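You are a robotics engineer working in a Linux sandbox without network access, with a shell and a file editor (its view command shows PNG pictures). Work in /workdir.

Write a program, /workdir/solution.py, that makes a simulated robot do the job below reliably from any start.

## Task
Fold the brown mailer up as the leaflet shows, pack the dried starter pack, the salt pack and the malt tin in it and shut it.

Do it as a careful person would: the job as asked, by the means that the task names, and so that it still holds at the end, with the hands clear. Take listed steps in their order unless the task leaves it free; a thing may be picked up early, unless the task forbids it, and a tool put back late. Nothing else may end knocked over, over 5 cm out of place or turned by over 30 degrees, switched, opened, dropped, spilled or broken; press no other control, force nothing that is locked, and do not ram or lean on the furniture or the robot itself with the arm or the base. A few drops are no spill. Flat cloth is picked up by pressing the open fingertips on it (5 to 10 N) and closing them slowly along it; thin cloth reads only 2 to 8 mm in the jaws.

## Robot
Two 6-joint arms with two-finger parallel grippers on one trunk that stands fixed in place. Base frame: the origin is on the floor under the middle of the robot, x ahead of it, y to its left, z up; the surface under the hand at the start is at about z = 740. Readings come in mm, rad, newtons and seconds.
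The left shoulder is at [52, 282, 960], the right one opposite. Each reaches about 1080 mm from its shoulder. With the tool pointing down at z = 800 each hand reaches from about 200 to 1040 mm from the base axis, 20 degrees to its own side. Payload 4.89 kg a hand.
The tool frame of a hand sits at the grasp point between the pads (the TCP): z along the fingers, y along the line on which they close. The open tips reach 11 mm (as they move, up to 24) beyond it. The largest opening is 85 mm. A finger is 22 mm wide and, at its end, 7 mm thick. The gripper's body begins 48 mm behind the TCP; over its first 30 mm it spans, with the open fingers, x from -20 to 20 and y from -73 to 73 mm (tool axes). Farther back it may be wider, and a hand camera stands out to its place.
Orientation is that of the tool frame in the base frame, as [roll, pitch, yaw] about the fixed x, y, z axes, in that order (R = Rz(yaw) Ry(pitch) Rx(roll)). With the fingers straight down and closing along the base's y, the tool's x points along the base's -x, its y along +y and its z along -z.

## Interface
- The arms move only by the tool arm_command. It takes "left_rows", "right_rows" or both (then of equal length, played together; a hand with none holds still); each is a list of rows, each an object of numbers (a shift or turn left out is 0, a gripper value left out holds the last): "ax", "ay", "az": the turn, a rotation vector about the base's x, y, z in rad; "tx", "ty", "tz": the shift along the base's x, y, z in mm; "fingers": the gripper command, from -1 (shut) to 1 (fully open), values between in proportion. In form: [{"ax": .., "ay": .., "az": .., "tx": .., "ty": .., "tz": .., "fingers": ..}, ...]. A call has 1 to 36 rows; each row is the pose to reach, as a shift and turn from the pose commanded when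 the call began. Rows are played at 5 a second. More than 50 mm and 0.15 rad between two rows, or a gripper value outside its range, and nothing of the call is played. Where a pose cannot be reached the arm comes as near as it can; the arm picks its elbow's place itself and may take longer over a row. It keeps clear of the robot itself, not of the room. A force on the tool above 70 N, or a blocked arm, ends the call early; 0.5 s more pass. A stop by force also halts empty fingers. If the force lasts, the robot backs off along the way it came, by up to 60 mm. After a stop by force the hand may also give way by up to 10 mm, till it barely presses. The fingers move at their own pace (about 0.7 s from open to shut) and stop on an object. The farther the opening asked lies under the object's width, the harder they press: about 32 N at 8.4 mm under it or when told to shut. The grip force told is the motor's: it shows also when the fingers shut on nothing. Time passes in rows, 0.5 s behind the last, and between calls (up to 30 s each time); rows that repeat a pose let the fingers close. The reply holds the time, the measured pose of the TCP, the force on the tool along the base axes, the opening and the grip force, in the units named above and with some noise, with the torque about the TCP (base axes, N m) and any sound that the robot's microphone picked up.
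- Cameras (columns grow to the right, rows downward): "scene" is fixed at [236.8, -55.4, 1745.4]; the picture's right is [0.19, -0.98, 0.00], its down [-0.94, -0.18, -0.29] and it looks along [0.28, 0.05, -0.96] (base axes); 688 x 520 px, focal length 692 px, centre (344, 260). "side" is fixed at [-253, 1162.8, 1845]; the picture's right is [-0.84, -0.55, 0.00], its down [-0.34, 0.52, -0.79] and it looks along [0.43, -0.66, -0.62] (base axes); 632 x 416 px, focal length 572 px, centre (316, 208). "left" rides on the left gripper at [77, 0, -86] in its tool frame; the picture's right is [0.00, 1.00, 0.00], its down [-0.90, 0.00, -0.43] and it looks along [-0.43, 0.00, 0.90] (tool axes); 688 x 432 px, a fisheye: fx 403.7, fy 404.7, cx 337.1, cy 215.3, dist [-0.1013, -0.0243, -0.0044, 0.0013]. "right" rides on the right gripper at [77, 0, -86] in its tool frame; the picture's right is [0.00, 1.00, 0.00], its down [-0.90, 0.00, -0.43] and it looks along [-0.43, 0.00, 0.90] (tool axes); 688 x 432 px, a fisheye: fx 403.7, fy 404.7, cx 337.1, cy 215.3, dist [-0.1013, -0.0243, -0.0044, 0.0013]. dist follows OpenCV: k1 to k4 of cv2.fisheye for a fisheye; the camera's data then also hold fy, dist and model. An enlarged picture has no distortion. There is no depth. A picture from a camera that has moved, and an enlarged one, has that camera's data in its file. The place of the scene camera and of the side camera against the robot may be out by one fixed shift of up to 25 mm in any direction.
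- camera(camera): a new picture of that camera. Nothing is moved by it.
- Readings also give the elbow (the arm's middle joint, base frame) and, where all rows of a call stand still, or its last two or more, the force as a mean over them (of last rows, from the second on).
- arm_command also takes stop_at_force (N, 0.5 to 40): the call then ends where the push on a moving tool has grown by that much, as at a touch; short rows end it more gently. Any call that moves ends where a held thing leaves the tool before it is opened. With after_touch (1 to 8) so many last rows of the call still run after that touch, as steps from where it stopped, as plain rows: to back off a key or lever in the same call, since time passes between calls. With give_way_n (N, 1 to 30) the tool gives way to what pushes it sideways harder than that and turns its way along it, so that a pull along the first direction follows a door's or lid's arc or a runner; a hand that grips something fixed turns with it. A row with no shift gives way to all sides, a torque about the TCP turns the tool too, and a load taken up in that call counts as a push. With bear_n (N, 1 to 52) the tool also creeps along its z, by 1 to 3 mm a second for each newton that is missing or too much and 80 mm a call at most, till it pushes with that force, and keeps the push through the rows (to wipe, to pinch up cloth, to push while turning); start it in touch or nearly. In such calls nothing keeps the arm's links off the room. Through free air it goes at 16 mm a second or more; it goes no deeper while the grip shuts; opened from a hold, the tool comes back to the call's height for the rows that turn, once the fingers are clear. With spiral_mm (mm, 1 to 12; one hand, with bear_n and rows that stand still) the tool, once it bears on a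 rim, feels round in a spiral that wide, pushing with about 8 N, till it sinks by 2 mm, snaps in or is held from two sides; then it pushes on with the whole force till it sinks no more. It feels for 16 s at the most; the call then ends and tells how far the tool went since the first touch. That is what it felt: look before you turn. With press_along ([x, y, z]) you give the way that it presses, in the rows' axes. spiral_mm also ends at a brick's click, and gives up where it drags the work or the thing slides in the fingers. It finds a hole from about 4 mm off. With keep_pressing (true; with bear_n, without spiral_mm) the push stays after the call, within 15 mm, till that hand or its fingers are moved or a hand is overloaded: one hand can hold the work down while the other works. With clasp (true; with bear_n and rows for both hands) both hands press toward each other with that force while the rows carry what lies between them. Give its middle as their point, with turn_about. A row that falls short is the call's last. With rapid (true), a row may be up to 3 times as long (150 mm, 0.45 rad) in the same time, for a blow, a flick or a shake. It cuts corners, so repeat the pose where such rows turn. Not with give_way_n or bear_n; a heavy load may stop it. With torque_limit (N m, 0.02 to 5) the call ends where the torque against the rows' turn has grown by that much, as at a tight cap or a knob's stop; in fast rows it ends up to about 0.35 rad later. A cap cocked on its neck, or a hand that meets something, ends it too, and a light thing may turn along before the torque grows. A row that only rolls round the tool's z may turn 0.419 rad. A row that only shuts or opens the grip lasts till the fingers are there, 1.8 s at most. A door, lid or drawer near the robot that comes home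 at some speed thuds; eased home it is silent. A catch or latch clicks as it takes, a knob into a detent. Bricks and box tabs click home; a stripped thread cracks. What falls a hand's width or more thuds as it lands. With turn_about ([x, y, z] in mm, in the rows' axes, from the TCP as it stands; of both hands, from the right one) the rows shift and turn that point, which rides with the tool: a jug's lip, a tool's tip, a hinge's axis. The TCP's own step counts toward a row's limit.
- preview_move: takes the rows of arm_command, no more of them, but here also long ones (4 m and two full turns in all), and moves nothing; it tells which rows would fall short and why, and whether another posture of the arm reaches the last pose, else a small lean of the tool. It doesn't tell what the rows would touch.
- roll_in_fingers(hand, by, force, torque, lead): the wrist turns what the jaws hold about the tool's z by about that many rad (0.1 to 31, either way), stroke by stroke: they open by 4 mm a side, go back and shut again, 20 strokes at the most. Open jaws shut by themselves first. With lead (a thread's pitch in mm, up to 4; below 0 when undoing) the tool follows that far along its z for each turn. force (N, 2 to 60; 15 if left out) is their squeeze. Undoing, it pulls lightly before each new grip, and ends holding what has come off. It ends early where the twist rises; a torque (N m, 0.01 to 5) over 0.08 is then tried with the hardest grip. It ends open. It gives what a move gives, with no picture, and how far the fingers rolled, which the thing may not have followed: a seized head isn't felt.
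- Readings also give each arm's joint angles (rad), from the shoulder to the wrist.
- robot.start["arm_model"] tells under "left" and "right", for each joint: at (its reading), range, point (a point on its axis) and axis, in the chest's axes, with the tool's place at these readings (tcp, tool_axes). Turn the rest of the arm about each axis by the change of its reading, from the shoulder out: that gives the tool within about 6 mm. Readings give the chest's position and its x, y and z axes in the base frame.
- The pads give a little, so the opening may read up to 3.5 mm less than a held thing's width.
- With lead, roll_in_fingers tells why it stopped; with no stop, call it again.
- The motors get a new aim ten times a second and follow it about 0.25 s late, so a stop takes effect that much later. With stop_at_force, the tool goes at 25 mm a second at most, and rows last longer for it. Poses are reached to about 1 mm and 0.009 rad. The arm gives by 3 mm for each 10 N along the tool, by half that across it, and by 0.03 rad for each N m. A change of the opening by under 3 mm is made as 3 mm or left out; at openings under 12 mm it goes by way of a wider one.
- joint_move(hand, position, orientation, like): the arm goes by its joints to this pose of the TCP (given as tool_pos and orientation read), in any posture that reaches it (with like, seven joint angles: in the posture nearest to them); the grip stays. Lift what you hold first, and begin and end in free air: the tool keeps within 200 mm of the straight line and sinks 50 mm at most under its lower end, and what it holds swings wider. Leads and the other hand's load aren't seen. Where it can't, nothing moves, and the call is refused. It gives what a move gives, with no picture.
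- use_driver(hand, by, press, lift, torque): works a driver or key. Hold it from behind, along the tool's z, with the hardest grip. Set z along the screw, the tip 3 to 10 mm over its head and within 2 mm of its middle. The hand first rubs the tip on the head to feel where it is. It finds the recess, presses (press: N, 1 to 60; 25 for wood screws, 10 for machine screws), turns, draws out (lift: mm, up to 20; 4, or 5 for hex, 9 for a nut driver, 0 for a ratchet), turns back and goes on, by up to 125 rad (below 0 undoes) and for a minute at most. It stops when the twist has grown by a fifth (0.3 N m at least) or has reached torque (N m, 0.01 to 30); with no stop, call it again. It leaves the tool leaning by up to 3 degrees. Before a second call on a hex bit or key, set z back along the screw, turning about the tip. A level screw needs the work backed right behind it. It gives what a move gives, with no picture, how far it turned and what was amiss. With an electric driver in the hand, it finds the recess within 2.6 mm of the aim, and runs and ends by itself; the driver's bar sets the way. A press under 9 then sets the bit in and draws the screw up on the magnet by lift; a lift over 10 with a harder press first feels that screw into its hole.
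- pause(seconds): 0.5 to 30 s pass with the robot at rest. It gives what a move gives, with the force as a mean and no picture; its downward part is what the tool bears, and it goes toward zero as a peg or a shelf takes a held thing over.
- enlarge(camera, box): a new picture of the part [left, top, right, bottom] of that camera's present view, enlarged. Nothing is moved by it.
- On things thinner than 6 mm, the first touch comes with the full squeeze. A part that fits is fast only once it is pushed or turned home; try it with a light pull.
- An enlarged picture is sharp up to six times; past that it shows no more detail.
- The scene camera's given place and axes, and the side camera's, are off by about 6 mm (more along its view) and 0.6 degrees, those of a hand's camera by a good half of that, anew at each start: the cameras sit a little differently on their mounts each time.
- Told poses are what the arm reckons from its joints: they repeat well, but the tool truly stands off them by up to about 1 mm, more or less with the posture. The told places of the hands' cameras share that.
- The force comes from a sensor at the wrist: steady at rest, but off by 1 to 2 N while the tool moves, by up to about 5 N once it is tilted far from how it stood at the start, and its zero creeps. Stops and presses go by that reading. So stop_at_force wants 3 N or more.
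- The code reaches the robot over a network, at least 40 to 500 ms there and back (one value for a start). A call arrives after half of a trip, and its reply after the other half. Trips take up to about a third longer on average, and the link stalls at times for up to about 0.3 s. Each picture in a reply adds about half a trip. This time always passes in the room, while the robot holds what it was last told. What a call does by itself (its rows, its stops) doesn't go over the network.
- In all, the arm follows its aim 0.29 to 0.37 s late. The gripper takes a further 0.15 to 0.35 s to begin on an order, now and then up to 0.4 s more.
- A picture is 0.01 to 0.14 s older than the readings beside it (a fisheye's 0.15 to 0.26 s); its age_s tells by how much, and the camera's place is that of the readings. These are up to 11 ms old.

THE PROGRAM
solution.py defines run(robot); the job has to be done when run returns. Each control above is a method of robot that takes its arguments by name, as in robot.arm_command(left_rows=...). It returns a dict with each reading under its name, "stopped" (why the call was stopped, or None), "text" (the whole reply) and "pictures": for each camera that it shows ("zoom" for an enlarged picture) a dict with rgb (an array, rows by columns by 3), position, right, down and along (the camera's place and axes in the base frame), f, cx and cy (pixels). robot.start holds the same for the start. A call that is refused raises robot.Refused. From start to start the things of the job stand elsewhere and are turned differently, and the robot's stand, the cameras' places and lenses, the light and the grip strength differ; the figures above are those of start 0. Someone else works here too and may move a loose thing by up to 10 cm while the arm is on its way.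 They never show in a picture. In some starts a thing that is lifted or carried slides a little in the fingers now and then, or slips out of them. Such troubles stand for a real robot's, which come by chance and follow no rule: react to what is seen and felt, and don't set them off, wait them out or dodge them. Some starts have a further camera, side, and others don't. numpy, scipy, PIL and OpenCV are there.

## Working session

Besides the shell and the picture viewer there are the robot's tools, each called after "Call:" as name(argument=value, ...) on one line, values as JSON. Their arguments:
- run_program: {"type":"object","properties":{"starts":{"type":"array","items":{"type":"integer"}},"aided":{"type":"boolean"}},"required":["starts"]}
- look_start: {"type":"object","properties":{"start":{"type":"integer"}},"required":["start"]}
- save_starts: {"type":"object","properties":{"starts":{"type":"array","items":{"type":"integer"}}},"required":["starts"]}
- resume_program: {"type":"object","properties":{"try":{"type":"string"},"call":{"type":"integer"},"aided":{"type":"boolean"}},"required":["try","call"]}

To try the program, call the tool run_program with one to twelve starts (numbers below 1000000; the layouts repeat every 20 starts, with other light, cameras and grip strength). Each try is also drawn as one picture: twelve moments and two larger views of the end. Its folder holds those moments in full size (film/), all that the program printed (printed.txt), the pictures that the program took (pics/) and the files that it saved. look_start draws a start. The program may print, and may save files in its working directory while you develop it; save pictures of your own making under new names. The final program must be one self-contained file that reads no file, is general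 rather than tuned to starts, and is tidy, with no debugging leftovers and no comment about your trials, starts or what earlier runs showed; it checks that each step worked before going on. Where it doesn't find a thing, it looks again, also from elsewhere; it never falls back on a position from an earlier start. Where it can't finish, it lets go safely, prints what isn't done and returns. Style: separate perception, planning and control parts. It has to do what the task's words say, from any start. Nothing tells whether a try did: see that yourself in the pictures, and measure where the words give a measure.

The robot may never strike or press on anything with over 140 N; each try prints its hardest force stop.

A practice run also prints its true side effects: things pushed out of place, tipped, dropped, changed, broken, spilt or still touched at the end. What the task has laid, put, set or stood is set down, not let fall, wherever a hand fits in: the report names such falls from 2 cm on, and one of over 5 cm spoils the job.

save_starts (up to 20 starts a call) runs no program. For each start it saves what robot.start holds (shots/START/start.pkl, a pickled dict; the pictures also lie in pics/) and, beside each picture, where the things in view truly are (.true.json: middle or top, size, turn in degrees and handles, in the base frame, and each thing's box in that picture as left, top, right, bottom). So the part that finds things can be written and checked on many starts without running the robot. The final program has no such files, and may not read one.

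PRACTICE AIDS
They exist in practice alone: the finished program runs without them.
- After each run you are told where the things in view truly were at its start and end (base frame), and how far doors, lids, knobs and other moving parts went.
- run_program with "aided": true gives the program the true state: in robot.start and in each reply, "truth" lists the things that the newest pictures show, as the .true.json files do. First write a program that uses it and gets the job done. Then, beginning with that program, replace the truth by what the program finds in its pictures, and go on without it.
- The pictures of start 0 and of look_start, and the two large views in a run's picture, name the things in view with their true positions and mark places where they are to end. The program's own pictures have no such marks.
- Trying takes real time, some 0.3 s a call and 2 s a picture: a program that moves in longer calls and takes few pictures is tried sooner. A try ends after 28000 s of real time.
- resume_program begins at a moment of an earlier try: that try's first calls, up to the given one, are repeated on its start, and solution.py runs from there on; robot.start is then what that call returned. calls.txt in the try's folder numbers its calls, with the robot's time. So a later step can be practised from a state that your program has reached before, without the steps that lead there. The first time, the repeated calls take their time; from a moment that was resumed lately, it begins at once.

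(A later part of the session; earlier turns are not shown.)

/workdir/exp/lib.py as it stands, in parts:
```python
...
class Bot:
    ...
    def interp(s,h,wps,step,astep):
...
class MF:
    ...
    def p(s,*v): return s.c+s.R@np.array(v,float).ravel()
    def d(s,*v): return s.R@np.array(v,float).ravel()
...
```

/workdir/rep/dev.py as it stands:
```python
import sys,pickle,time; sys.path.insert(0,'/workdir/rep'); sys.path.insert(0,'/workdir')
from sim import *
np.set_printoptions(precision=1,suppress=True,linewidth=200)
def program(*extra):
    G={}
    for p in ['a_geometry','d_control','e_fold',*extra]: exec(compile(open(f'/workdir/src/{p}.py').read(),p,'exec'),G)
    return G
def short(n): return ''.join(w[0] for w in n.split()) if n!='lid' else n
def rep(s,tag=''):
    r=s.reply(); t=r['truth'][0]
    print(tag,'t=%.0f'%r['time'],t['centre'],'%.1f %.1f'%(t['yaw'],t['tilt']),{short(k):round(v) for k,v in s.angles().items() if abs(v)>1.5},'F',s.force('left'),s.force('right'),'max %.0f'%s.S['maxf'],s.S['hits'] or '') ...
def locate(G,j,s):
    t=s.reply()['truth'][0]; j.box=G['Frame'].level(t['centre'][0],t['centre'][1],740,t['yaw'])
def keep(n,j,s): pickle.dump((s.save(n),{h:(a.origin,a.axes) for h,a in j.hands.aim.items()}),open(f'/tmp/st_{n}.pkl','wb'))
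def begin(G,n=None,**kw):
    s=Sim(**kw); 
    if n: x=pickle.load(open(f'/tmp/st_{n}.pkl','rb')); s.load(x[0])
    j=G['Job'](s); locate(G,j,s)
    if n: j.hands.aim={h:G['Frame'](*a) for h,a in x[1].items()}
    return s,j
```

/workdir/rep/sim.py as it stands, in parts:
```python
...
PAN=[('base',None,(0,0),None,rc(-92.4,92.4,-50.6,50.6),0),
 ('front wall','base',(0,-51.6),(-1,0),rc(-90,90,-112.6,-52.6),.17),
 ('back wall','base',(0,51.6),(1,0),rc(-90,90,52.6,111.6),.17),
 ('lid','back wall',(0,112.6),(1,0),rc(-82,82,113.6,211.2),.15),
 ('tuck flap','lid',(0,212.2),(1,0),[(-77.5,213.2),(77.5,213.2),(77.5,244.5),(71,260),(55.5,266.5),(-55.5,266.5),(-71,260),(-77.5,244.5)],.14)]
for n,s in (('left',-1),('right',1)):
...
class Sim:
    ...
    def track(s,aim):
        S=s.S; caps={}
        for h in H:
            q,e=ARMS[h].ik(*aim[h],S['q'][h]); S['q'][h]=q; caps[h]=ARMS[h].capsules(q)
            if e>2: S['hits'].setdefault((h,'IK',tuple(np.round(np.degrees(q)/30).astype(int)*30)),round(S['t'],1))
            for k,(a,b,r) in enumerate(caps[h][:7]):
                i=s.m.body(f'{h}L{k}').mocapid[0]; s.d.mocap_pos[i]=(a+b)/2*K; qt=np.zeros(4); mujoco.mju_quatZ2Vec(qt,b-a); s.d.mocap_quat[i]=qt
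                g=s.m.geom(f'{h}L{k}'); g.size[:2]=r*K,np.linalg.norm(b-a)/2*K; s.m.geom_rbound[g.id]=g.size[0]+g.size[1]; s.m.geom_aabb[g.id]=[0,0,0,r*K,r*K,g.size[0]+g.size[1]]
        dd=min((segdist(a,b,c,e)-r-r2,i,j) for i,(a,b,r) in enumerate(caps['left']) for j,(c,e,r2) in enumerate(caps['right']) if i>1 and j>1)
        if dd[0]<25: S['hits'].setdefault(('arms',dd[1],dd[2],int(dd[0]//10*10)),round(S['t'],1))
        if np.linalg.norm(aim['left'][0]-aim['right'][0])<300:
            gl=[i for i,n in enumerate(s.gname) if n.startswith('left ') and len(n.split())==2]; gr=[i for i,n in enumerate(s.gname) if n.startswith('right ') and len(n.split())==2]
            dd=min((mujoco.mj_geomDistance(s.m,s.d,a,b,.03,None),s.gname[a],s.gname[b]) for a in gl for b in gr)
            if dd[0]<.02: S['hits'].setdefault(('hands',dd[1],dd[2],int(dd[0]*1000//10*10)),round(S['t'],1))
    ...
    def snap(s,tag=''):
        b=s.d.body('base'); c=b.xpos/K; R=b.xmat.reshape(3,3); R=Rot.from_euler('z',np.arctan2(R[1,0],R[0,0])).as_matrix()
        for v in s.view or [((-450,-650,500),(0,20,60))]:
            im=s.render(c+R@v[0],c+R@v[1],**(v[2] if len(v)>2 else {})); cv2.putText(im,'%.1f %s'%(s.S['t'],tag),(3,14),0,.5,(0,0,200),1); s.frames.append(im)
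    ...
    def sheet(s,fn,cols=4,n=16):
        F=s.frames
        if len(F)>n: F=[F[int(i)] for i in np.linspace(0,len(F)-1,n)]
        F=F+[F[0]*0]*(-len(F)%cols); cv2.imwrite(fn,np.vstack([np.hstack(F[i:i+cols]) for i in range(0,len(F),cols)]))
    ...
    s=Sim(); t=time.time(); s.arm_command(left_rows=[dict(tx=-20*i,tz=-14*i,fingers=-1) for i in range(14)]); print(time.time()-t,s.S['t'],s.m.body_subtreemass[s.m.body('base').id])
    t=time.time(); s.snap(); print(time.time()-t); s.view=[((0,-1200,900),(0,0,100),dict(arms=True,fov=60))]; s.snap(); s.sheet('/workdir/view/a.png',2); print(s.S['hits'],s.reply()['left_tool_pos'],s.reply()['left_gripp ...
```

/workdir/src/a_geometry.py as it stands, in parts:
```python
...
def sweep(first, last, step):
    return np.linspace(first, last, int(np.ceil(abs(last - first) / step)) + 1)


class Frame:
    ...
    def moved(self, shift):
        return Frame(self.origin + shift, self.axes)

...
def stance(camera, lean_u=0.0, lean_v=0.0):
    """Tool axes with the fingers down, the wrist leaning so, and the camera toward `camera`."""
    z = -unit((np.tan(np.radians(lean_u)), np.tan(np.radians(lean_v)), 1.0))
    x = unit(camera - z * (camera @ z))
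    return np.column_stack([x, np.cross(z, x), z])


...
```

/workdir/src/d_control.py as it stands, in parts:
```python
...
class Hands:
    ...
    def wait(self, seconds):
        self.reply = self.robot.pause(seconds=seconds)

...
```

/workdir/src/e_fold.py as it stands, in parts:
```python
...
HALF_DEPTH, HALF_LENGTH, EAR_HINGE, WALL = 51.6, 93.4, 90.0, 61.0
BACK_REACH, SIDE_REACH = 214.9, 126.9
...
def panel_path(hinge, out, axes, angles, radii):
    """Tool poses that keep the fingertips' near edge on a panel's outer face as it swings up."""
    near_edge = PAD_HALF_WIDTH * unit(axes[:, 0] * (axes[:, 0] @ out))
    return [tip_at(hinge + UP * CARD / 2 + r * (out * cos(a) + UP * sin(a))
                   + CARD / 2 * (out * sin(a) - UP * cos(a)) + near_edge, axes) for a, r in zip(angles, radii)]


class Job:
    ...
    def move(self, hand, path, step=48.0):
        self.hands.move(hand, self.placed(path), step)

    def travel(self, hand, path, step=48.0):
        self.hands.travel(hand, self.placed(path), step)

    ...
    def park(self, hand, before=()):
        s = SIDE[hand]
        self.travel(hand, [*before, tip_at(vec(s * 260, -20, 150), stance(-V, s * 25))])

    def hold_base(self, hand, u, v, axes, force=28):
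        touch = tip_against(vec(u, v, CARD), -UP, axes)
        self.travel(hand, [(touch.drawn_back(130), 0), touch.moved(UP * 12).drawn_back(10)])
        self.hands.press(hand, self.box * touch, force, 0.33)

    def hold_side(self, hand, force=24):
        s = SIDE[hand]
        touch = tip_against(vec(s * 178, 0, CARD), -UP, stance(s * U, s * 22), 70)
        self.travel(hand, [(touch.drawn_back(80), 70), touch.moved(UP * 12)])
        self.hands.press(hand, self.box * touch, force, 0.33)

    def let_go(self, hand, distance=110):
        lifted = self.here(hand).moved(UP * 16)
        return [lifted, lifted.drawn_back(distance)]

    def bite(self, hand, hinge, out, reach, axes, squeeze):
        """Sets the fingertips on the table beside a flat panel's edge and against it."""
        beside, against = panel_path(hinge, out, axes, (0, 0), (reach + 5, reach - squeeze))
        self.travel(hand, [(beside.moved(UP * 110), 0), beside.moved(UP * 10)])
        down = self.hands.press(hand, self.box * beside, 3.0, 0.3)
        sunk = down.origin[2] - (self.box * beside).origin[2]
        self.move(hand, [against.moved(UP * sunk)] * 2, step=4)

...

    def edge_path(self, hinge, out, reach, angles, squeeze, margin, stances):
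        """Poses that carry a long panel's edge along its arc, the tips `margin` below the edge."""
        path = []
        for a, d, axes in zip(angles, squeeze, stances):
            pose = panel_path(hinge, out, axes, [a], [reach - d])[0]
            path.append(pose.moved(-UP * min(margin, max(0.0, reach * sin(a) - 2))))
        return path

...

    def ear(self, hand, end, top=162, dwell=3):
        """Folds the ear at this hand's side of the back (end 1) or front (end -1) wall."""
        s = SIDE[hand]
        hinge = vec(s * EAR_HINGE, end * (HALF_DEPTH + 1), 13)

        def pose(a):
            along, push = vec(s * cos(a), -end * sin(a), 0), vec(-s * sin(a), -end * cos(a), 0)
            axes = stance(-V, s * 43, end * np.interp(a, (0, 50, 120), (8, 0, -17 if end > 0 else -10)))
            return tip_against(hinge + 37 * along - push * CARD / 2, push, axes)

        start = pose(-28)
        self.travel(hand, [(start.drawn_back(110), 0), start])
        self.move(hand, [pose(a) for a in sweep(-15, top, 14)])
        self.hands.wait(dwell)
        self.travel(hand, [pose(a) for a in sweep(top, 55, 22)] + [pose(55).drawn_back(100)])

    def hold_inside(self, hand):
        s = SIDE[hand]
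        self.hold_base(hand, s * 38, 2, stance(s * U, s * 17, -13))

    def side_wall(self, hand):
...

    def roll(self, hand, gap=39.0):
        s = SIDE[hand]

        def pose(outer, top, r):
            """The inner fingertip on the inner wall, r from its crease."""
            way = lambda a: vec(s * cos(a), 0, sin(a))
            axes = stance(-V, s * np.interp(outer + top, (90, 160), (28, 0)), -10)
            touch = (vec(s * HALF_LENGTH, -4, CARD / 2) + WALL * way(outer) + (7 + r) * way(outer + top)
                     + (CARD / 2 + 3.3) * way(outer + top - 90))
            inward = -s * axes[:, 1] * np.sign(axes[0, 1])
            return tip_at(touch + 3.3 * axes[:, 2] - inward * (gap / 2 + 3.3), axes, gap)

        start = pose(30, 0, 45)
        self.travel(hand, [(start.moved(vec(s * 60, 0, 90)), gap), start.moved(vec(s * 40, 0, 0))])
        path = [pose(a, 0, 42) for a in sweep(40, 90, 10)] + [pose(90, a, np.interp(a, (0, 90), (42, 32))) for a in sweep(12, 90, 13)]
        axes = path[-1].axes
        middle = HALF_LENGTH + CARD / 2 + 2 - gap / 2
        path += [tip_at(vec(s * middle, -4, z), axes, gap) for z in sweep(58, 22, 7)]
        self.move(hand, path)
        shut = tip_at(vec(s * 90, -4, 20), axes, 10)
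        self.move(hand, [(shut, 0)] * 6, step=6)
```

```bash
cd /workdir; sed -n '/^def run/,$p' runs/008_start15/solution.py; for d in runs/008_start15 runs/008_start35 runs/008_start55 runs/009_start15 runs/009_start35; do echo == $d; cut -c1-170 $d/printed.txt | tail -14; done
```

```text
def run(robot):
    V=variant(robot)
    b=Bot(robot); t=b.truth()['brown mailer']; M=MF(t['centre'],t['yaw'])
    th,itf,part=[(-3,1.5,'s'),(-3,3,'s'),(-3,2,'l')][V]
    print('variant',V,th,itf,part)
    if part=='s':
        out=np.array([-1.,0,0]); hinge=np.array([-93.4,25,0]); L=127; hold=(-50,25); name='left outer wall'; lean=(-.4,0,-1)
    else:
        out=np.array([0,1.,0]); hinge=np.array([0,51.6,0]); L=215; hold=(0,20); name='back wall'; lean=(-.3,.2,-1)
    up=np.array([0,0,1.])
    RR=frame_x(M.d(*lean),M.d(1,0,0))
    RL=frame_x(M.d(-out*np.tan(np.radians(th))-up),M.d(out if part=='s' else -out))
    off=(-11,0,24) if part=='s' else (11,0,24)
    h=-0.7
    def arc(x,r,dz=0): return tip(M.p(hinge+out*r*np.cos(x)+up*(h+dz+r*np.sin(x))),RL,off)
    b.move(left=[([520,300,1000],None,0),arc(0,L+5,100),arc(0,L+5,12)],right=[([520,-200,1000],None,0),tip(M.p(*hold,120),RR),tip(M.p(*hold,18),RR)])
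    b.move(left=[arc(0,L+5)]*3,right=[(b.cmd['right'][0]-[0,0,20],None)]*3,step=6); b.show('hold')
    b.last=robot.camera(camera='left')
    r=L-itf
    def rep(a):
        t=b.truth(); print(a,'F',b.force('left')@M.R,t['brown mailer']['centre'],{''.join(w[0] for w in k.split()):v['now'] for k,v in t.items() if abs(v.get('now',0))>0.1})
    b.move(left=[arc(0,r)]*3,step=1.5); rep(0)
    a0=0
    for a in (2,5,10,20,30,45):
        aa=np.radians(np.linspace(a0,a,4)[1:]); a0=a
        b.move(left=[arc(x,r) for x in list(aa)+[aa[-1]]*3]); rep(a)
    b.move(left=[(b.cmd['left'][0]+M.d(out*50+up*30),None)]); rep('rel')
    b.last=robot.pause(seconds=3); rep('rel')
== runs/008_start15
variant 0 -3 1.5 s
hold t=7.7 L p=[522.7 346.3 764.3] f=[0.8 0.6 0. ] w=0.0 R p=[472.4 159.2 768.4] f=[-4.4 -1.9 17.7] w=0.0
0 F [-6.67  0.18  2.  ] [438.0, 126.0, 741.0] {}
2 F [-8.21 -0.65  0.  ] [438.0, 126.0, 741.0] {'liw': 1.8, 'lwt': 1.8, 'low': 0.2}
5 F [-7.38  2.06 -0.1 ] [438.0, 126.0, 741.0] {'liw': 4.0, 'lwt': 4.2, 'low': 0.9}
10 F [-5.75  1.77  0.4 ] [438.0, 126.0, 741.0] {'liw': 7.0, 'lwt': 7.4, 'low': 3.0}
20 F [-3.52  0.4   0.  ] [438.0, 126.0, 741.0] {'liw': 9.4, 'lwt': 10.1, 'low': 10.1}
30 F [-0.06  0.61 -0.6 ] [438.0, 126.0, 741.0] {'liw': 0.5, 'low': 0.7, 'lwt': 0.3}
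45 F [-0.43  0.82 -0.4 ] [438.0, 126.0, 741.0] {'low': 0.7, 'liw': 0.5, 'lwt': 0.3}
rel F [0.51 1.17 0.1 ] [438.0, 126.0, 741.0] {'low': 0.7, 'lwt': 0.3, 'liw': 0.5}
rel F [0.19 1.6  0.  ] [439.0, 126.0, 741.0] {'low': 0.7, 'lwt': 0.3, 'liw': 0.5}
== runs/008_start35
variant 1 -3 3 s
hold t=6.9 L p=[522.9 346.5 764.4] f=[1.3 0.8 2.5] w=0.0 R p=[472.6 159.4 769.2] f=[-2.8 -2.5 19.6] w=0.0
0 F [-11.68   0.7    1.5 ] [438.0, 126.0, 741.0] {}
2 F [-11.17   0.73  -0.3 ] [438.0, 126.0, 741.0] {'liw': 2.0, 'lwt': 2.0}
5 F [-8.6  -0.75  0.8 ] [438.0, 126.0, 741.0] {'liw': 4.9, 'lwt': 4.6}
10 F [-6.65 -1.47 -0.1 ] [438.0, 126.0, 741.0] {'liw': 9.1, 'lwt': 9.4, 'low': 0.8}
20 F [-3.83 -0.4  -0.1 ] [438.0, 126.0, 741.0] {'liw': 11.7, 'lwt': 12.3, 'low': 7.9}
30 F [-0.17 -0.15 -0.9 ] [438.0, 126.0, 741.0] {'liw': -1.2, 'low': 1.2, 'lwt': -1.1}
45 F [ 0.26  0.17 -0.5 ] [438.0, 126.0, 741.0] {'low': 1.2, 'liw': -1.2, 'lwt': -1.1}
rel F [ 0.53 -0.06 -0.5 ] [438.0, 126.0, 741.0] {'low': 1.2, 'lwt': -1.1, 'liw': -1.2}
rel F [ 0.36  0.2  -0.3 ] [438.0, 126.0, 741.0] {'low': 1.2, 'lwt': -1.1, 'liw': -1.2}
== runs/008_start55
variant 2 -3 2 l
hold t=6.0 L p=[710.   53.5 764.7] f=[0.  0.1 1.5] w=0.0 R p=[451.6 115.3 768. ] f=[-4.4 -2.9 17.5] w=0.0
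0 F [0.66 8.36 0.8 ] [438.0, 126.0, 741.0] {}
2 F [-0.31  6.96 -0.2 ] [438.0, 126.0, 741.0] {'bw': 0.9, 'l': 1.4}
5 F [-0.19  6.89 -0.1 ] [438.0, 126.0, 741.0] {'tf': 0.3, 'bw': 2.6, 'l': 3.1}
10 F [-0.17  7.2   0.4 ] [438.0, 126.0, 741.0] {'tf': 1.8, 'bw': 4.8, 'l': 6.4}
20 F [-0.13  6.28  0.9 ] [438.0, 126.0, 741.0] {'tf': 5.1, 'bw': 9.6, 'l': 12.5}
30 F [-0.71  3.43  0.2 ] [438.0, 126.0, 741.0] {'tf': 6.3, 'bw': 14.4, 'l': 18.3}
45 F [ 0.08 -0.29 -0.6 ] [438.0, 126.0, 741.0] {'l': 2.8}
rel F [ 0.1  -0.39 -0.5 ] [438.0, 126.0, 741.0] {'l': 2.8}
rel F [ 0.42 -0.41 -0.3 ] [438.0, 126.0, 741.0] {'l': 2.8}
== runs/009_start15
60 F [ -3.03 -11.89  10.6 ] [-24.79 -92.16  74.7 ] [442.0, 126.0, 741.0] {'bw': 0.4, 'fw': 54.9, 'low': 0.6, 'row': 0.6}
rel F [-0.76  0.52  0.3 ] [ -24.42 -138.75   71.7 ] [442.0, 126.0, 741.0] {'bw': 0.4, 'fw': 25.0, 'low': 0.6, 'row': 0.6}
rel F [-0.48  1.01 -0.3 ] [ -24.47 -138.56   71.7 ] [442.0, 126.0, 741.0] {'bw': 0.3, 'fw': 25.0, 'low': 0.6, 'row': 0.6}
70 F [ 0.39 -4.55  2.2 ] [-24.45 -84.92  70.7 ] [442.0, 126.0, 741.0] {'bw': 0.3, 'fw': 64.5, 'low': 0.6, 'row': 0.6}
rel F [-0.09  1.11 -0.3 ] [ -24.35 -132.83   38.1 ] [442.0, 126.0, 741.0] {'bw': 0.3, 'fw': 31.7, 'low': 0.6, 'row': 0.6}
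90 F [-0.08 -2.4   0.2 ] [-24.66 -64.07  75.3 ] [442.0, 126.0, 742.0] {'bw': 0.3, 'fw': 84.9, 'low': 0.6, 'row': 0.6}
rel F [-0.38  1.04  0.3 ] [ -24.6  -129.58   44.8 ] [442.0, 126.0, 741.0] {'bw': 0.3, 'fw': 43.1, 'low': 0.6, 'row': 0.6}
110 F [-0.68 -2.87  2.7 ] [-24.54 -46.74  73.7 ] [442.0, 126.0, 741.0] {'bw': 0.3, 'fw': 103.8, 'low': 0.6, 'row': 0.6}
rel F [0.19 0.46 0.4 ] [ -24.5  -122.62   54.4 ] [442.0, 126.0, 741.0] {'bw': 0.3, 'fw': 53.8, 'low': 0.6, 'row': 0.6}
130 F [ 0.67 -2.1   3.8 ] [-24.65 -31.25  65.4 ] [442.0, 126.0, 741.0] {'fw': 124.8, 'bw': 0.3, 'low': 0.6, 'row': 0.6}
rel F [-0.65  0.86  0.3 ] [ -24.63 -113.65   61.9 ] [442.0, 126.0, 741.0] {'bw': 0.3, 'fw': 65.7, 'low': 0.6, 'row': 0.6}
150 F [ 0.54 -4.72  9.5 ] [-24.41 -20.93  54.5 ] [442.0, 126.0, 741.0] {'fw': 143.1, 'bw': 0.3, 'lfe': -17.5, 'low': 0.2, 'rfe': -17.5, 'row': 0.2}
rel F [0.28 0.9  0.3 ] [ -24.66 -102.68   68.3 ] [442.0, 126.0, 741.0] {'bw': 0.3, 'fw': 76.2, 'lfe': -4.7, 'low': 0.2, 'row': 0.2, 'rfe': -4.7}
rel F [0.35 1.02 0.4 ] [ -24.69 -102.59   68.3 ] [442.0, 126.0, 741.0] {'bw': 0.3, 'fw': 76.2, 'lfe': -4.7, 'low': 0.2, 'row': 0.2, 'rfe': -4.7}
== runs/009_start35
variant 1
  off by right 14.0 
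hold t=7.5 L p=[321.1 182.6 764.4] f=[0.1 0.6 1.2] w=0.0 R p=[484.3 120.1 768.9] f=[-7.2 -4.1 34.9] w=0.0
0 F [ 0.33 -3.95  2.2 ] [ -24.71 -121.85   24.4 ] [438.0, 126.0, 741.0] {}
0 F [ -0.63 -11.56   5.1 ] [ -24.67 -120.8    24.5 ] [439.0, 126.0, 741.0] {}
4 F [-0.43 -8.81 -1.  ] [ -24.9  -120.35   26.5 ] [440.0, 126.0, 741.0] {'fw': 2.1}
6 F [-0.48 -9.03 -1.6 ] [ -24.9  -118.79   32.8 ] [441.0, 126.0, 742.0] {'bw': 0.5, 'fw': 6.8}
8 F [-0.2  -9.68 -1.1 ] [ -24.83 -117.53   40.2 ] [441.0, 126.0, 744.0] {'bw': 2.4, 'fw': 8.8, 'low': 0.5, 'row': 0.5}
8 F [ -0.63 -10.42  -1.6 ] [ -25.22 -116.08   49.  ] [441.0, 126.0, 746.0] {'bw': 4.9, 'fw': 10.5, 'low': 0.9, 'row': 0.9}
8 F [ 0.54 -8.97 -1.  ] [ -25.15 -114.41   56.6 ] [442.0, 126.0, 748.0] {'bw': 6.9, 'fw': 11.6, 'low': 1.2, 'row': 1.2}
rel F [ 0.75  0.3  -0.4 ] [ -24.31 -161.18   57.3 ] [441.0, 126.0, 741.0] {'bw': 0.2, 'fw': 0.2, 'l': 0.3, 'low': 0.3, 'row': 0.3}
rel F [ 0.87  0.23 -0.4 ] [ -24.29 -160.87   57.4 ] [441.0, 126.0, 741.0] {'bw': 0.2, 'fw': 0.2, 'l': 0.3, 'low': 0.3, 'row': 0.3}
```

```bash
cd /workdir; sed -i "s/rc(-82,82,113.6,211.2),.15)/rc(-82,82,113.6,211.2),.165)/" rep/sim.py; python3 - <<'EOF'
t=open('src/e_fold.py').read()
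i=t.index('    def edge_path'); k=t.index('    def ear(')
t=t[:i]+'''    def swing_up(self, hand, hinge, out, reach, camera, squeeze, top):
        """Raises a long panel by its edge. The path cuts inside the edge's arc, as the panel bows."""
        axes = lambda a: stance(camera, *(out[:2] * np.interp(a, (22, 55), (-2.5, 24))))
        self.bite(hand, hinge, out, reach, axes(0), squeeze[0])
        angles = np.r_[sweep(1, 25, 400 / reach), sweep(29, top, 5)]
        radii = reach - np.interp(angles, (0, 20, 45, 90), squeeze)
        path = [panel_path(hinge, out, axes(a), [a], [r])[0] for a, r in zip(angles, radii)]
        self.move(hand, path)
        return path[-1]

    def hold_inside(self, hand, force=28):
        s = SIDE[hand]
        self.hold_base(hand, s * 38, 2, stance(s * U, s * 17, -13), force)

    def lift_back(self, squeeze=(2, 3.2, 6, 22), top=64):
        self.travel("left", self.let_go("left"))
        self.park("left")
        self.hold_inside("right")
        last = self.swing_up("left", vec(10, HALF_DEPTH, 0), V, BACK_REACH, -V, squeeze, top)
        self.travel("left", [panel_path(vec(10, HALF_DEPTH, 0), V, last.axes, [45], [205])[0],
                             panel_path(vec(10, HALF_DEPTH, 0), V, last.axes, [30], [225])[0]])

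    def back_wall(self, top=142, dwell=20):
        self.travel("right", self.let_go("right"))
        self.hold_side("right")
        hinge, axes = vec(10, HALF_DEPTH, 0), stance(-V, 0, 24)
        angles, radii = zip((26, 215), (36, 200), (48, 192), (60, 188), (72, 186), (84, 185), (96, 184), (104, 165),
                            (108, 125), (110, 85), (114, 52), (122, 52), (132, 52), (top, 52))
        self.move("left", panel_path(hinge, V, axes, angles, radii))
        self.hands.wait(dwell)
        back = panel_path(hinge, V, axes, sweep(top, 60, 15), [52] * 9)
        self.travel("left", back + [back[-1].moved(vec(-60, 40, 40))])

'''+t[k:]
i=t.index('    def hold_inside(self, hand):'); k=t.index('    def roll(')
t=t[:i]+'''    def side_wall(self, hand, squeeze=(2.5, 4.5, 8, 20)):
        s = SIDE[hand]
        last = self.swing_up(hand, vec(s * HALF_LENGTH, -27, 0), s * U, SIDE_REACH, s * U, squeeze, 98)
        self.travel(hand, [last.moved(vec(s * 50, 0, 0)), last.moved(vec(s * 120, 0, 20))])

'''+t[k:]
open('src/e_fold.py','w').write(t)
EOF
cat > /tmp/t1.py <<'EOF'
from dev import *
G=program(); s,j=begin(G,'front'); s.view=[((-550,-450,380),(0,20,70),dict(fov=42,W=380,Hh=290))]
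s.trace=(.6,'left',['back wall','lid','tuck flap']); s.nexttrace=57
j.lift_back(); rep(s,'lift'); s.trace=None; locate(G,j,s)
j.back_wall(); rep(s,'back'); locate(G,j,s); keep('back',j,s)
j.ear('left',1); rep(s,'lbe'); j.ear('left',-1); rep(s,'lfe'); keep('lears',j,s)
j.hold_side('left'); j.travel('right',j.let_go('right')); locate(G,j,s); rep(s,'swap')
j.ear('right',1); rep(s,'rbe'); j.ear('right',-1); rep(s,'rfe'); keep('ears',j,s)
j.travel('left',j.let_go('left')); j.hold_inside('left'); locate(G,j,s); rep(s,'hold'); s.snap()
j.side_wall('right'); rep(s,'rside'); s.snap()
j.travel('left',j.let_go('left')); j.park('left'); j.hold_inside('right'); locate(G,j,s); rep(s,'hold'); s.snap()
j.side_wall('left'); rep(s,'lside'); keep('sides',j,s); s.film=1.
j.roll('left'); rep(s,'roll'); keep('lroll',j,s)
s.sheet('/workdir/view/a.png',4,12)
EOF
./r /tmp/t1.py
```

```text
   57.0 [0, 0, 1] F [-0.1  7.7  0.1] tilt 0.0
   57.6 [3, 4, 2] F [-0.2  7.9  0.4] tilt 0.0
   58.2 [6, 7, 4] F [-0.2  7.6  0.8] tilt 0.0
   58.8 [8, 11, 5] F [-0.2  6.   0.9] tilt 0.0
   59.4 [9, 17, 4] F [-0.2  2.9  0.2] tilt 0.0
   60.0 [15, 23, 4] F [-0.   2.2  0.2] tilt 0.0
   60.6 [25, 30, 4] F [0.1 1.8 0.5] tilt 0.0
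   61.2 [10, 14, 0] F [0. 0. 0.] tilt 0.0
   61.8 [7, 12, 0] F [-0. -0.  0.] tilt 0.0
   62.4 [8, 12, 0] F [-0. -0.  0.] tilt 0.0
   63.0 [8, 12, 0] F [ 0. -0. -0.] tilt 0.0
lift t=63 [442.6 279.5 741.4] -89.1 0.0 {'fw': 79, 'bw': 8, 'lid': 12} F [-0. -0.  0.] [-0.1 -0.  30.3] max 32 {('right cpl', 'front wall'): 50.5}
back t=94 [440.4 279.3 741.5] -89.1 0.0 {'fw': 80, 'bw': 8, 'lid': 12} F [0. 0. 0.] [-0.  -0.  25.8] max 30 {('right cpl', 'front wall'): 63.3}
lbe t=105 [440.4 279.3 741.5] -89.1 0.0 {'fw': 80, 'bw': 8, 'lid': 12} F [ 0. -0.  0.] [-0.  -0.  25.8] max 26 
lfe t=116 [440.8 279.2 741.5] -89.2 0.0 {'fw': 80, 'bw': 8, 'lid': 12, 'lfe': 88} F [-0.  0.  0.] [ 0.  -0.1 25.8] max 26 
swap t=122 [440.8 279.4 741.5] -89.2 0.0 {'fw': 80, 'bw': 8, 'lid': 12, 'lfe': 88} F [ 0.  -0.8 25.9] [ 0. -0.  0.] max 26 
rbe t=135 [440.8 279.5 741.5] -89.3 0.0 {'fw': 80, 'bw': 8, 'lid': 12, 'lfe': 88} F [ 0.   0.  25.8] [-0.  0.  0.] max 26 
rfe t=146 [441.1 279.7 741.5] -89.1 0.0 {'fw': 80, 'bw': 8, 'lid': 12, 'lfe': 88, 'rfe': 88} F [ 0.   0.1 25.8] [ 0. -0.  0.] max 26 
hold t=151 [439.  279.6 741.4] -89.1 0.2 {'fw': 79, 'bw': 8, 'lid': 12, 'lfe': 88, 'rfe': 88} F [ 1.2 -1.8 30.2] [ 0. -0.  0.] max 31 {('left cpl', 'front wall'): 148.8}
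rside t=164 [438.6 280.8 741.4] -89.1 0.0 {'fw': 80, 'bw': 8, 'lid': 12, 'lfe': 88, 'rfe': 88, 'rwt': 6} F [-0.1  0.3 30.2] [ 0. -0.  0.] max 31 {('left cpl', 'front wall'): 150.8}
hold t=172 [435.1 280.3 741.4] -89.1 0.0 {'fw': 80, 'bw': 8, 'lid': 12, 'lfe': 88, 'rfe': 88, 'rwt': 6} F [ 0. -0.  0.] [ 1.2  2.  30.6] max 31 {('right cpl', 'front wall'): 169.8}
lside t=185 [435.  279.8 741.4] -89.0 0.0 {'fw': 80, 'bw': 8, 'lid': 12, 'lfe': 88, 'low': 10, 'lwt': 14, 'rfe': 88, 'rwt': 6} F [ 0. -0.  0.] [ 0.   0.  30.2] max 31 
roll t=195 [435.  279.9 741.4] -89.1 0.0 {'fw': 80, 'bw': 8, 'lid': 12, 'lfe': 90, 'low': 10, 'lwt': 14, 'rfe': 88, 'rwt': 6} F [ 0.4 -1.2  0.4] [-0.1  0.2 30.2] max 30 
```

View /workdir/view/a.png

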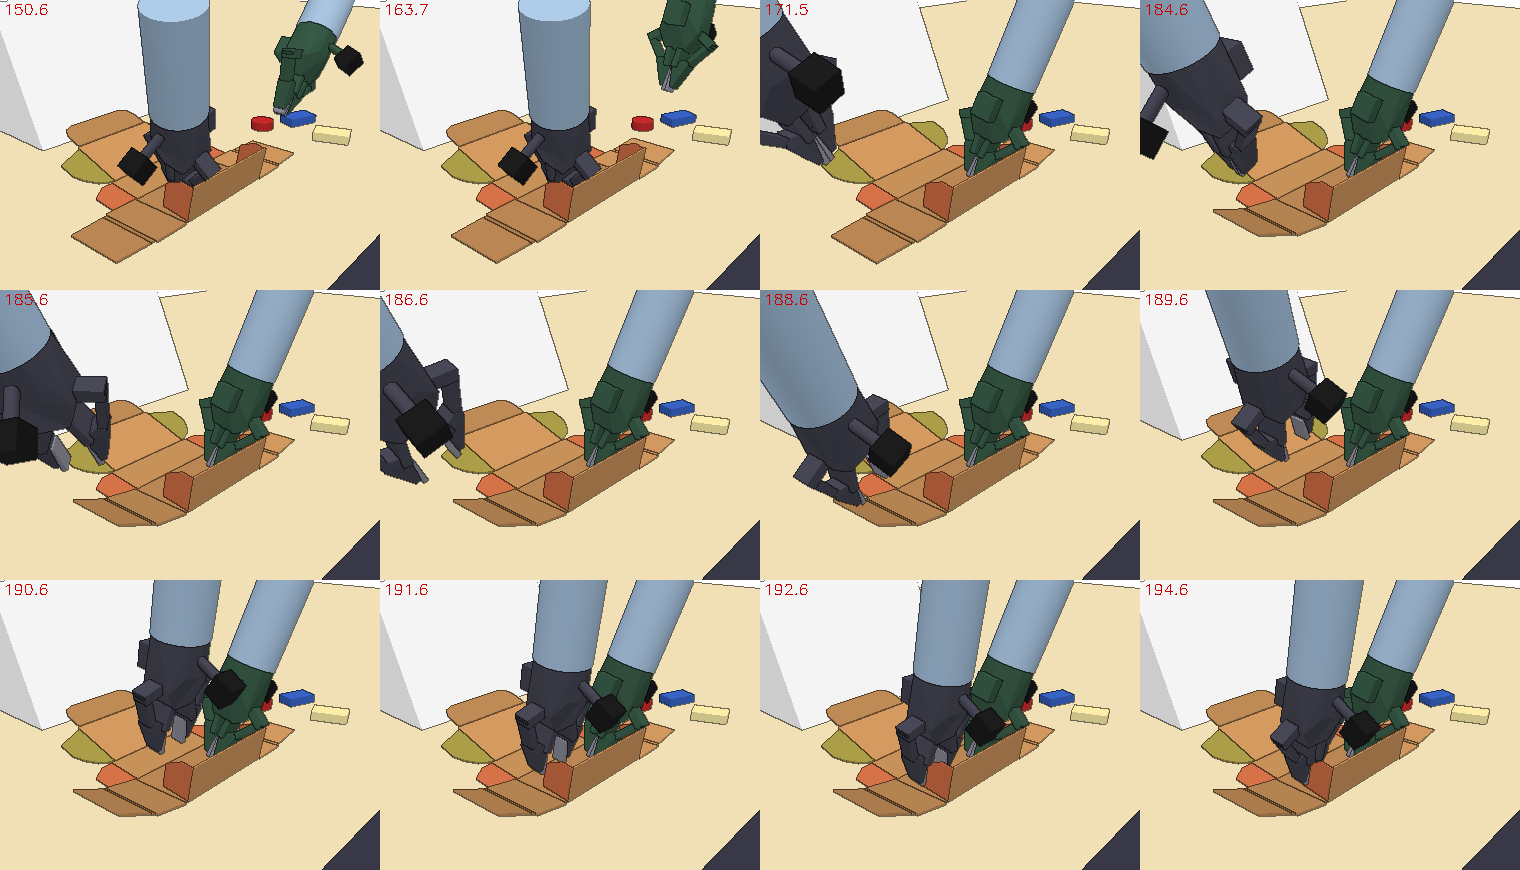

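```bash
cd /workdir; cat > rep/clear.py <<'EOF'
"""Kinematic clearance of hand poses against mailer states (mailer frame)."""
from dev import *
G=program(); Frame=G['Frame']; stance=G['stance']; vec=G['vec']; U,V,UP=np.eye(3)
s=Sim(mailer=(0,0,0),items=((2000,0,0),(2100,0,0),(2200,0,0)),leaflet=(3000,0,0)); m,d=s.m,s.d
HG={h:[i for i,n in enumerate(s.gname) if n.startswith(h+' ') and len(n.split())==2] for h in H}
PG={p[0]:m.geom(p[0]).id for p in PAN}
def set_hand(h,pose,w=0):
    I=s.ids[h]; qt=np.zeros(4); mujoco.mju_mat2Quat(qt,pose.axes.ravel()); d.qpos[I['car']:I['car']+7]=np.r_[(pose.origin+[0,0,740])*K,qt]
    y=w/2; d.joint(h+'fp').qpos=d.joint(h+'fm').qpos=y*K
    al=np.arcsin((y-5.5)/57.5); zt=-77.5+57.5*np.cos(al)+44.5; de=np.radians(40.06)-al
    A=np.array([13.2,-77.5]);B=np.array([y+7.7,zt-44.5]);C=np.array([30.6,-83.5]);D=C+[31.5*np.cos(de)+6.1*np.sin(de),31.5*np.sin(de)-6.1*np.cos(de)];F=np.array([y+25.7,zt-51])
    for sg,fb,gs in zip((1,-1),I['fb'],I['g']):
        m.body_pos[fb,2]=zt*K
        for g,(P,Q2) in zip(gs,((A,B),(C,D),(D,F))):
            c=(P+Q2)/2; an=-np.arctan2(sg*(Q2-P)[0],(Q2-P)[1]); m.geom_pos[g]=[0,sg*c[0]*K,c[1]*K]; m.geom_quat[g]=[np.cos(an/2),np.sin(an/2),0,0]
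def set_box(**a):
    d.joint('base').qpos[:]=[0,0,.7415,1,0,0,0]
    for n in s.cn: d.joint(n).qpos=np.radians(a.get(short(n),a.get(short(n)[1:] if len(short(n))==3 and n!='lid' else '',0)))
def dist(A,B):
    mujoco.mj_kinematics(m,d)
    return min((mujoco.mj_geomDistance(m,d,a,b,.06,None)/K,s.gname[a],s.gname[b]) for a in A for b in B)
EOF
cat > /tmp/t2.py <<'EOF'
from clear import *
from scipy.optimize import differential_evolution
walls=[g for n,g in PG.items() if n!='base']
def pose(x): 
    return G['tip_against'](vec(x[0],x[1],3),-UP,stance(vec(np.cos(np.radians(x[4])),np.sin(np.radians(x[4])),0),x[2],x[3]))
roll=[G['tip_at'](vec(-78,-4,z),stance(-V,0,-10),39) for z in (22,60,90)]
def cost(x,pr=False):
    set_hand('right',pose(x)); out=[]
    for st in (dict(fw=91,bw=91,lid=2,fe=92,be=92,row=52,rwt=15,riw=10),dict(fw=84,bw=86,fe=85,be=85,row=40,rwt=0)):
        set_box(**st); out.append(dist(HG['right'],walls))
    for r in roll:
        set_hand('left',r,39); dd=dist(HG['right'],HG['left']); out.append((dd[0]-15,)+dd[1:])
    if pr: print(out)
    return -min(out)[0]
for lo,hi in ((-45,30),(-110,-45)):
    r=differential_evolution(cost,[(-10,65),(-25,25),(-5,40),(-25,10),(lo,hi)],popsize=8,maxiter=25,seed=1,polish=False); print(r.x,-r.fun); cost(r.x,True)
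EOF
time ./r /tmp/t2.py
```

```text
[ 28.8   7.7  22.1 -13.9 -38.7] 0.0
[(0.0, 'right cplm', 'right back ear'), (0.0, 'right cplm', 'right wall top'), (17.58463988829915, 'right box', 'left drvm'), (23.84314541178403, 'right box', 'left drvm'), (32.79754077011369, 'right box', 'left folm')]
[ 31.2 -11.8  17.7  -2.6 -54.8] 0.0
[(0.0, 'right cam', 'right inner wall'), (0.0, 'right folp', 'front wall'), (1.3394204921819153, 'right drvp', 'left drvm'), (15.567998173629558, 'right drvp', 'left cplm'), (25.268871112569357, 'right drvp', 'left folm')]
real	0m3.225s
user	0m3.082s
sys	0m0.122s
```

```bash
cd /workdir; python3 - <<'EOF'
t=open('rep/clear.py').read()
t=t[:t.index('def dist(')]+'''from scipy.spatial import ConvexHull, cKDTree
def verts(g):
    ty=m.geom_type[g]; z=m.geom_size[g]
    if ty==7: i=m.geom_dataid[g]; return m.mesh_vert[m.mesh_vertadr[i]:m.mesh_vertadr[i]+m.mesh_vertnum[i]].astype(float)
    if ty==6: return np.array([[a,b,c] for a in(-1,1) for b in(-1,1) for c in(-1,1)])*z
    return np.array([[z[0]*np.cos(a),z[0]*np.sin(a),c*z[1]] for a in np.arange(12)*np.pi/6 for c in(-1,1)])
HULL={};CLOUD={}
def prep(g):
    if g in HULL: return
    h=ConvexHull(verts(g)); HULL[g]=np.unique(np.round(h.equations,6),axis=0); P=[]
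    for t in h.simplices:
        a,b,c=h.points[t]; n=int(max(np.linalg.norm(a-b),np.linalg.norm(a-c),np.linalg.norm(b-c))/.005)+1
        P+=[a+(b-a)*i/n+(c-a)*k/n for i in range(n+1) for k in range(n+1-i)]
    P=np.array(P); CLOUD[g]=P[np.unique(np.round(P/.003),axis=0,return_index=True)[1]]
def cloud(A):
    for g in A: prep(g)
    return np.vstack([CLOUD[g]@d.geom_xmat[g].reshape(3,3).T+d.geom_xpos[g] for g in A]),np.concatenate([[g]*len(CLOUD[g]) for g in A])
def dist(A,B):
    mujoco.mj_kinematics(m,d); P,own=cloud(A); best=(99,'','')
    for b in B:
        prep(b); L=(P-d.geom_xpos[b]); near=np.einsum('ij,ij->i',L,L)<(m.geom_rbound[b]+.05)**2
        if not near.any(): continue
        L=L[near]@d.geom_xmat[b].reshape(3,3); e=(L@HULL[b][:,:3].T+HULL[b][:,3]).max(1); i=e.argmin()
        best=min(best,(round(float(e[i])/K,1),s.gname[own[near][i]],s.gname[b]))
    return best
'''
open('rep/clear.py','w').write(t)
t=open('rep/sim.py').read()
t=t.replace("dd=min((mujoco.mj_geomDistance(s.m,s.d,a,b,.03,None),","dd=min((mujoco.mj_geomDistance(s.m,s.d,a,b,.03,None) or 1,")
open('rep/sim.py','w').write(t)
EOF
time ./r /tmp/t2.py
```

```text
[ 33.3  -9.5  17.3  -1.5 -43.3] 4.6
[(4.6, 'right cplp', 'front wall'), (5.6, 'right cplm', 'right back ear'), (4.899999999999999, 'right drvp', 'left cplm'), (14.899999999999999, 'right drvp', 'left drvm'), (26.4, 'right drvp', 'left folm')]
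[ 31.8   0.6  18.6  -9.  -45. ] 4.9
[(4.9, 'right cplm', 'right back ear'), (5.7, 'right cplm', 'right back ear'), (5.0, 'right drvp', 'left cplm'), (14.8, 'right drvp', 'left drvm'), (26.799999999999997, 'right drvp', 'left folm')]
real	0m42.108s
user	0m44.284s
sys	0m0.065s
```

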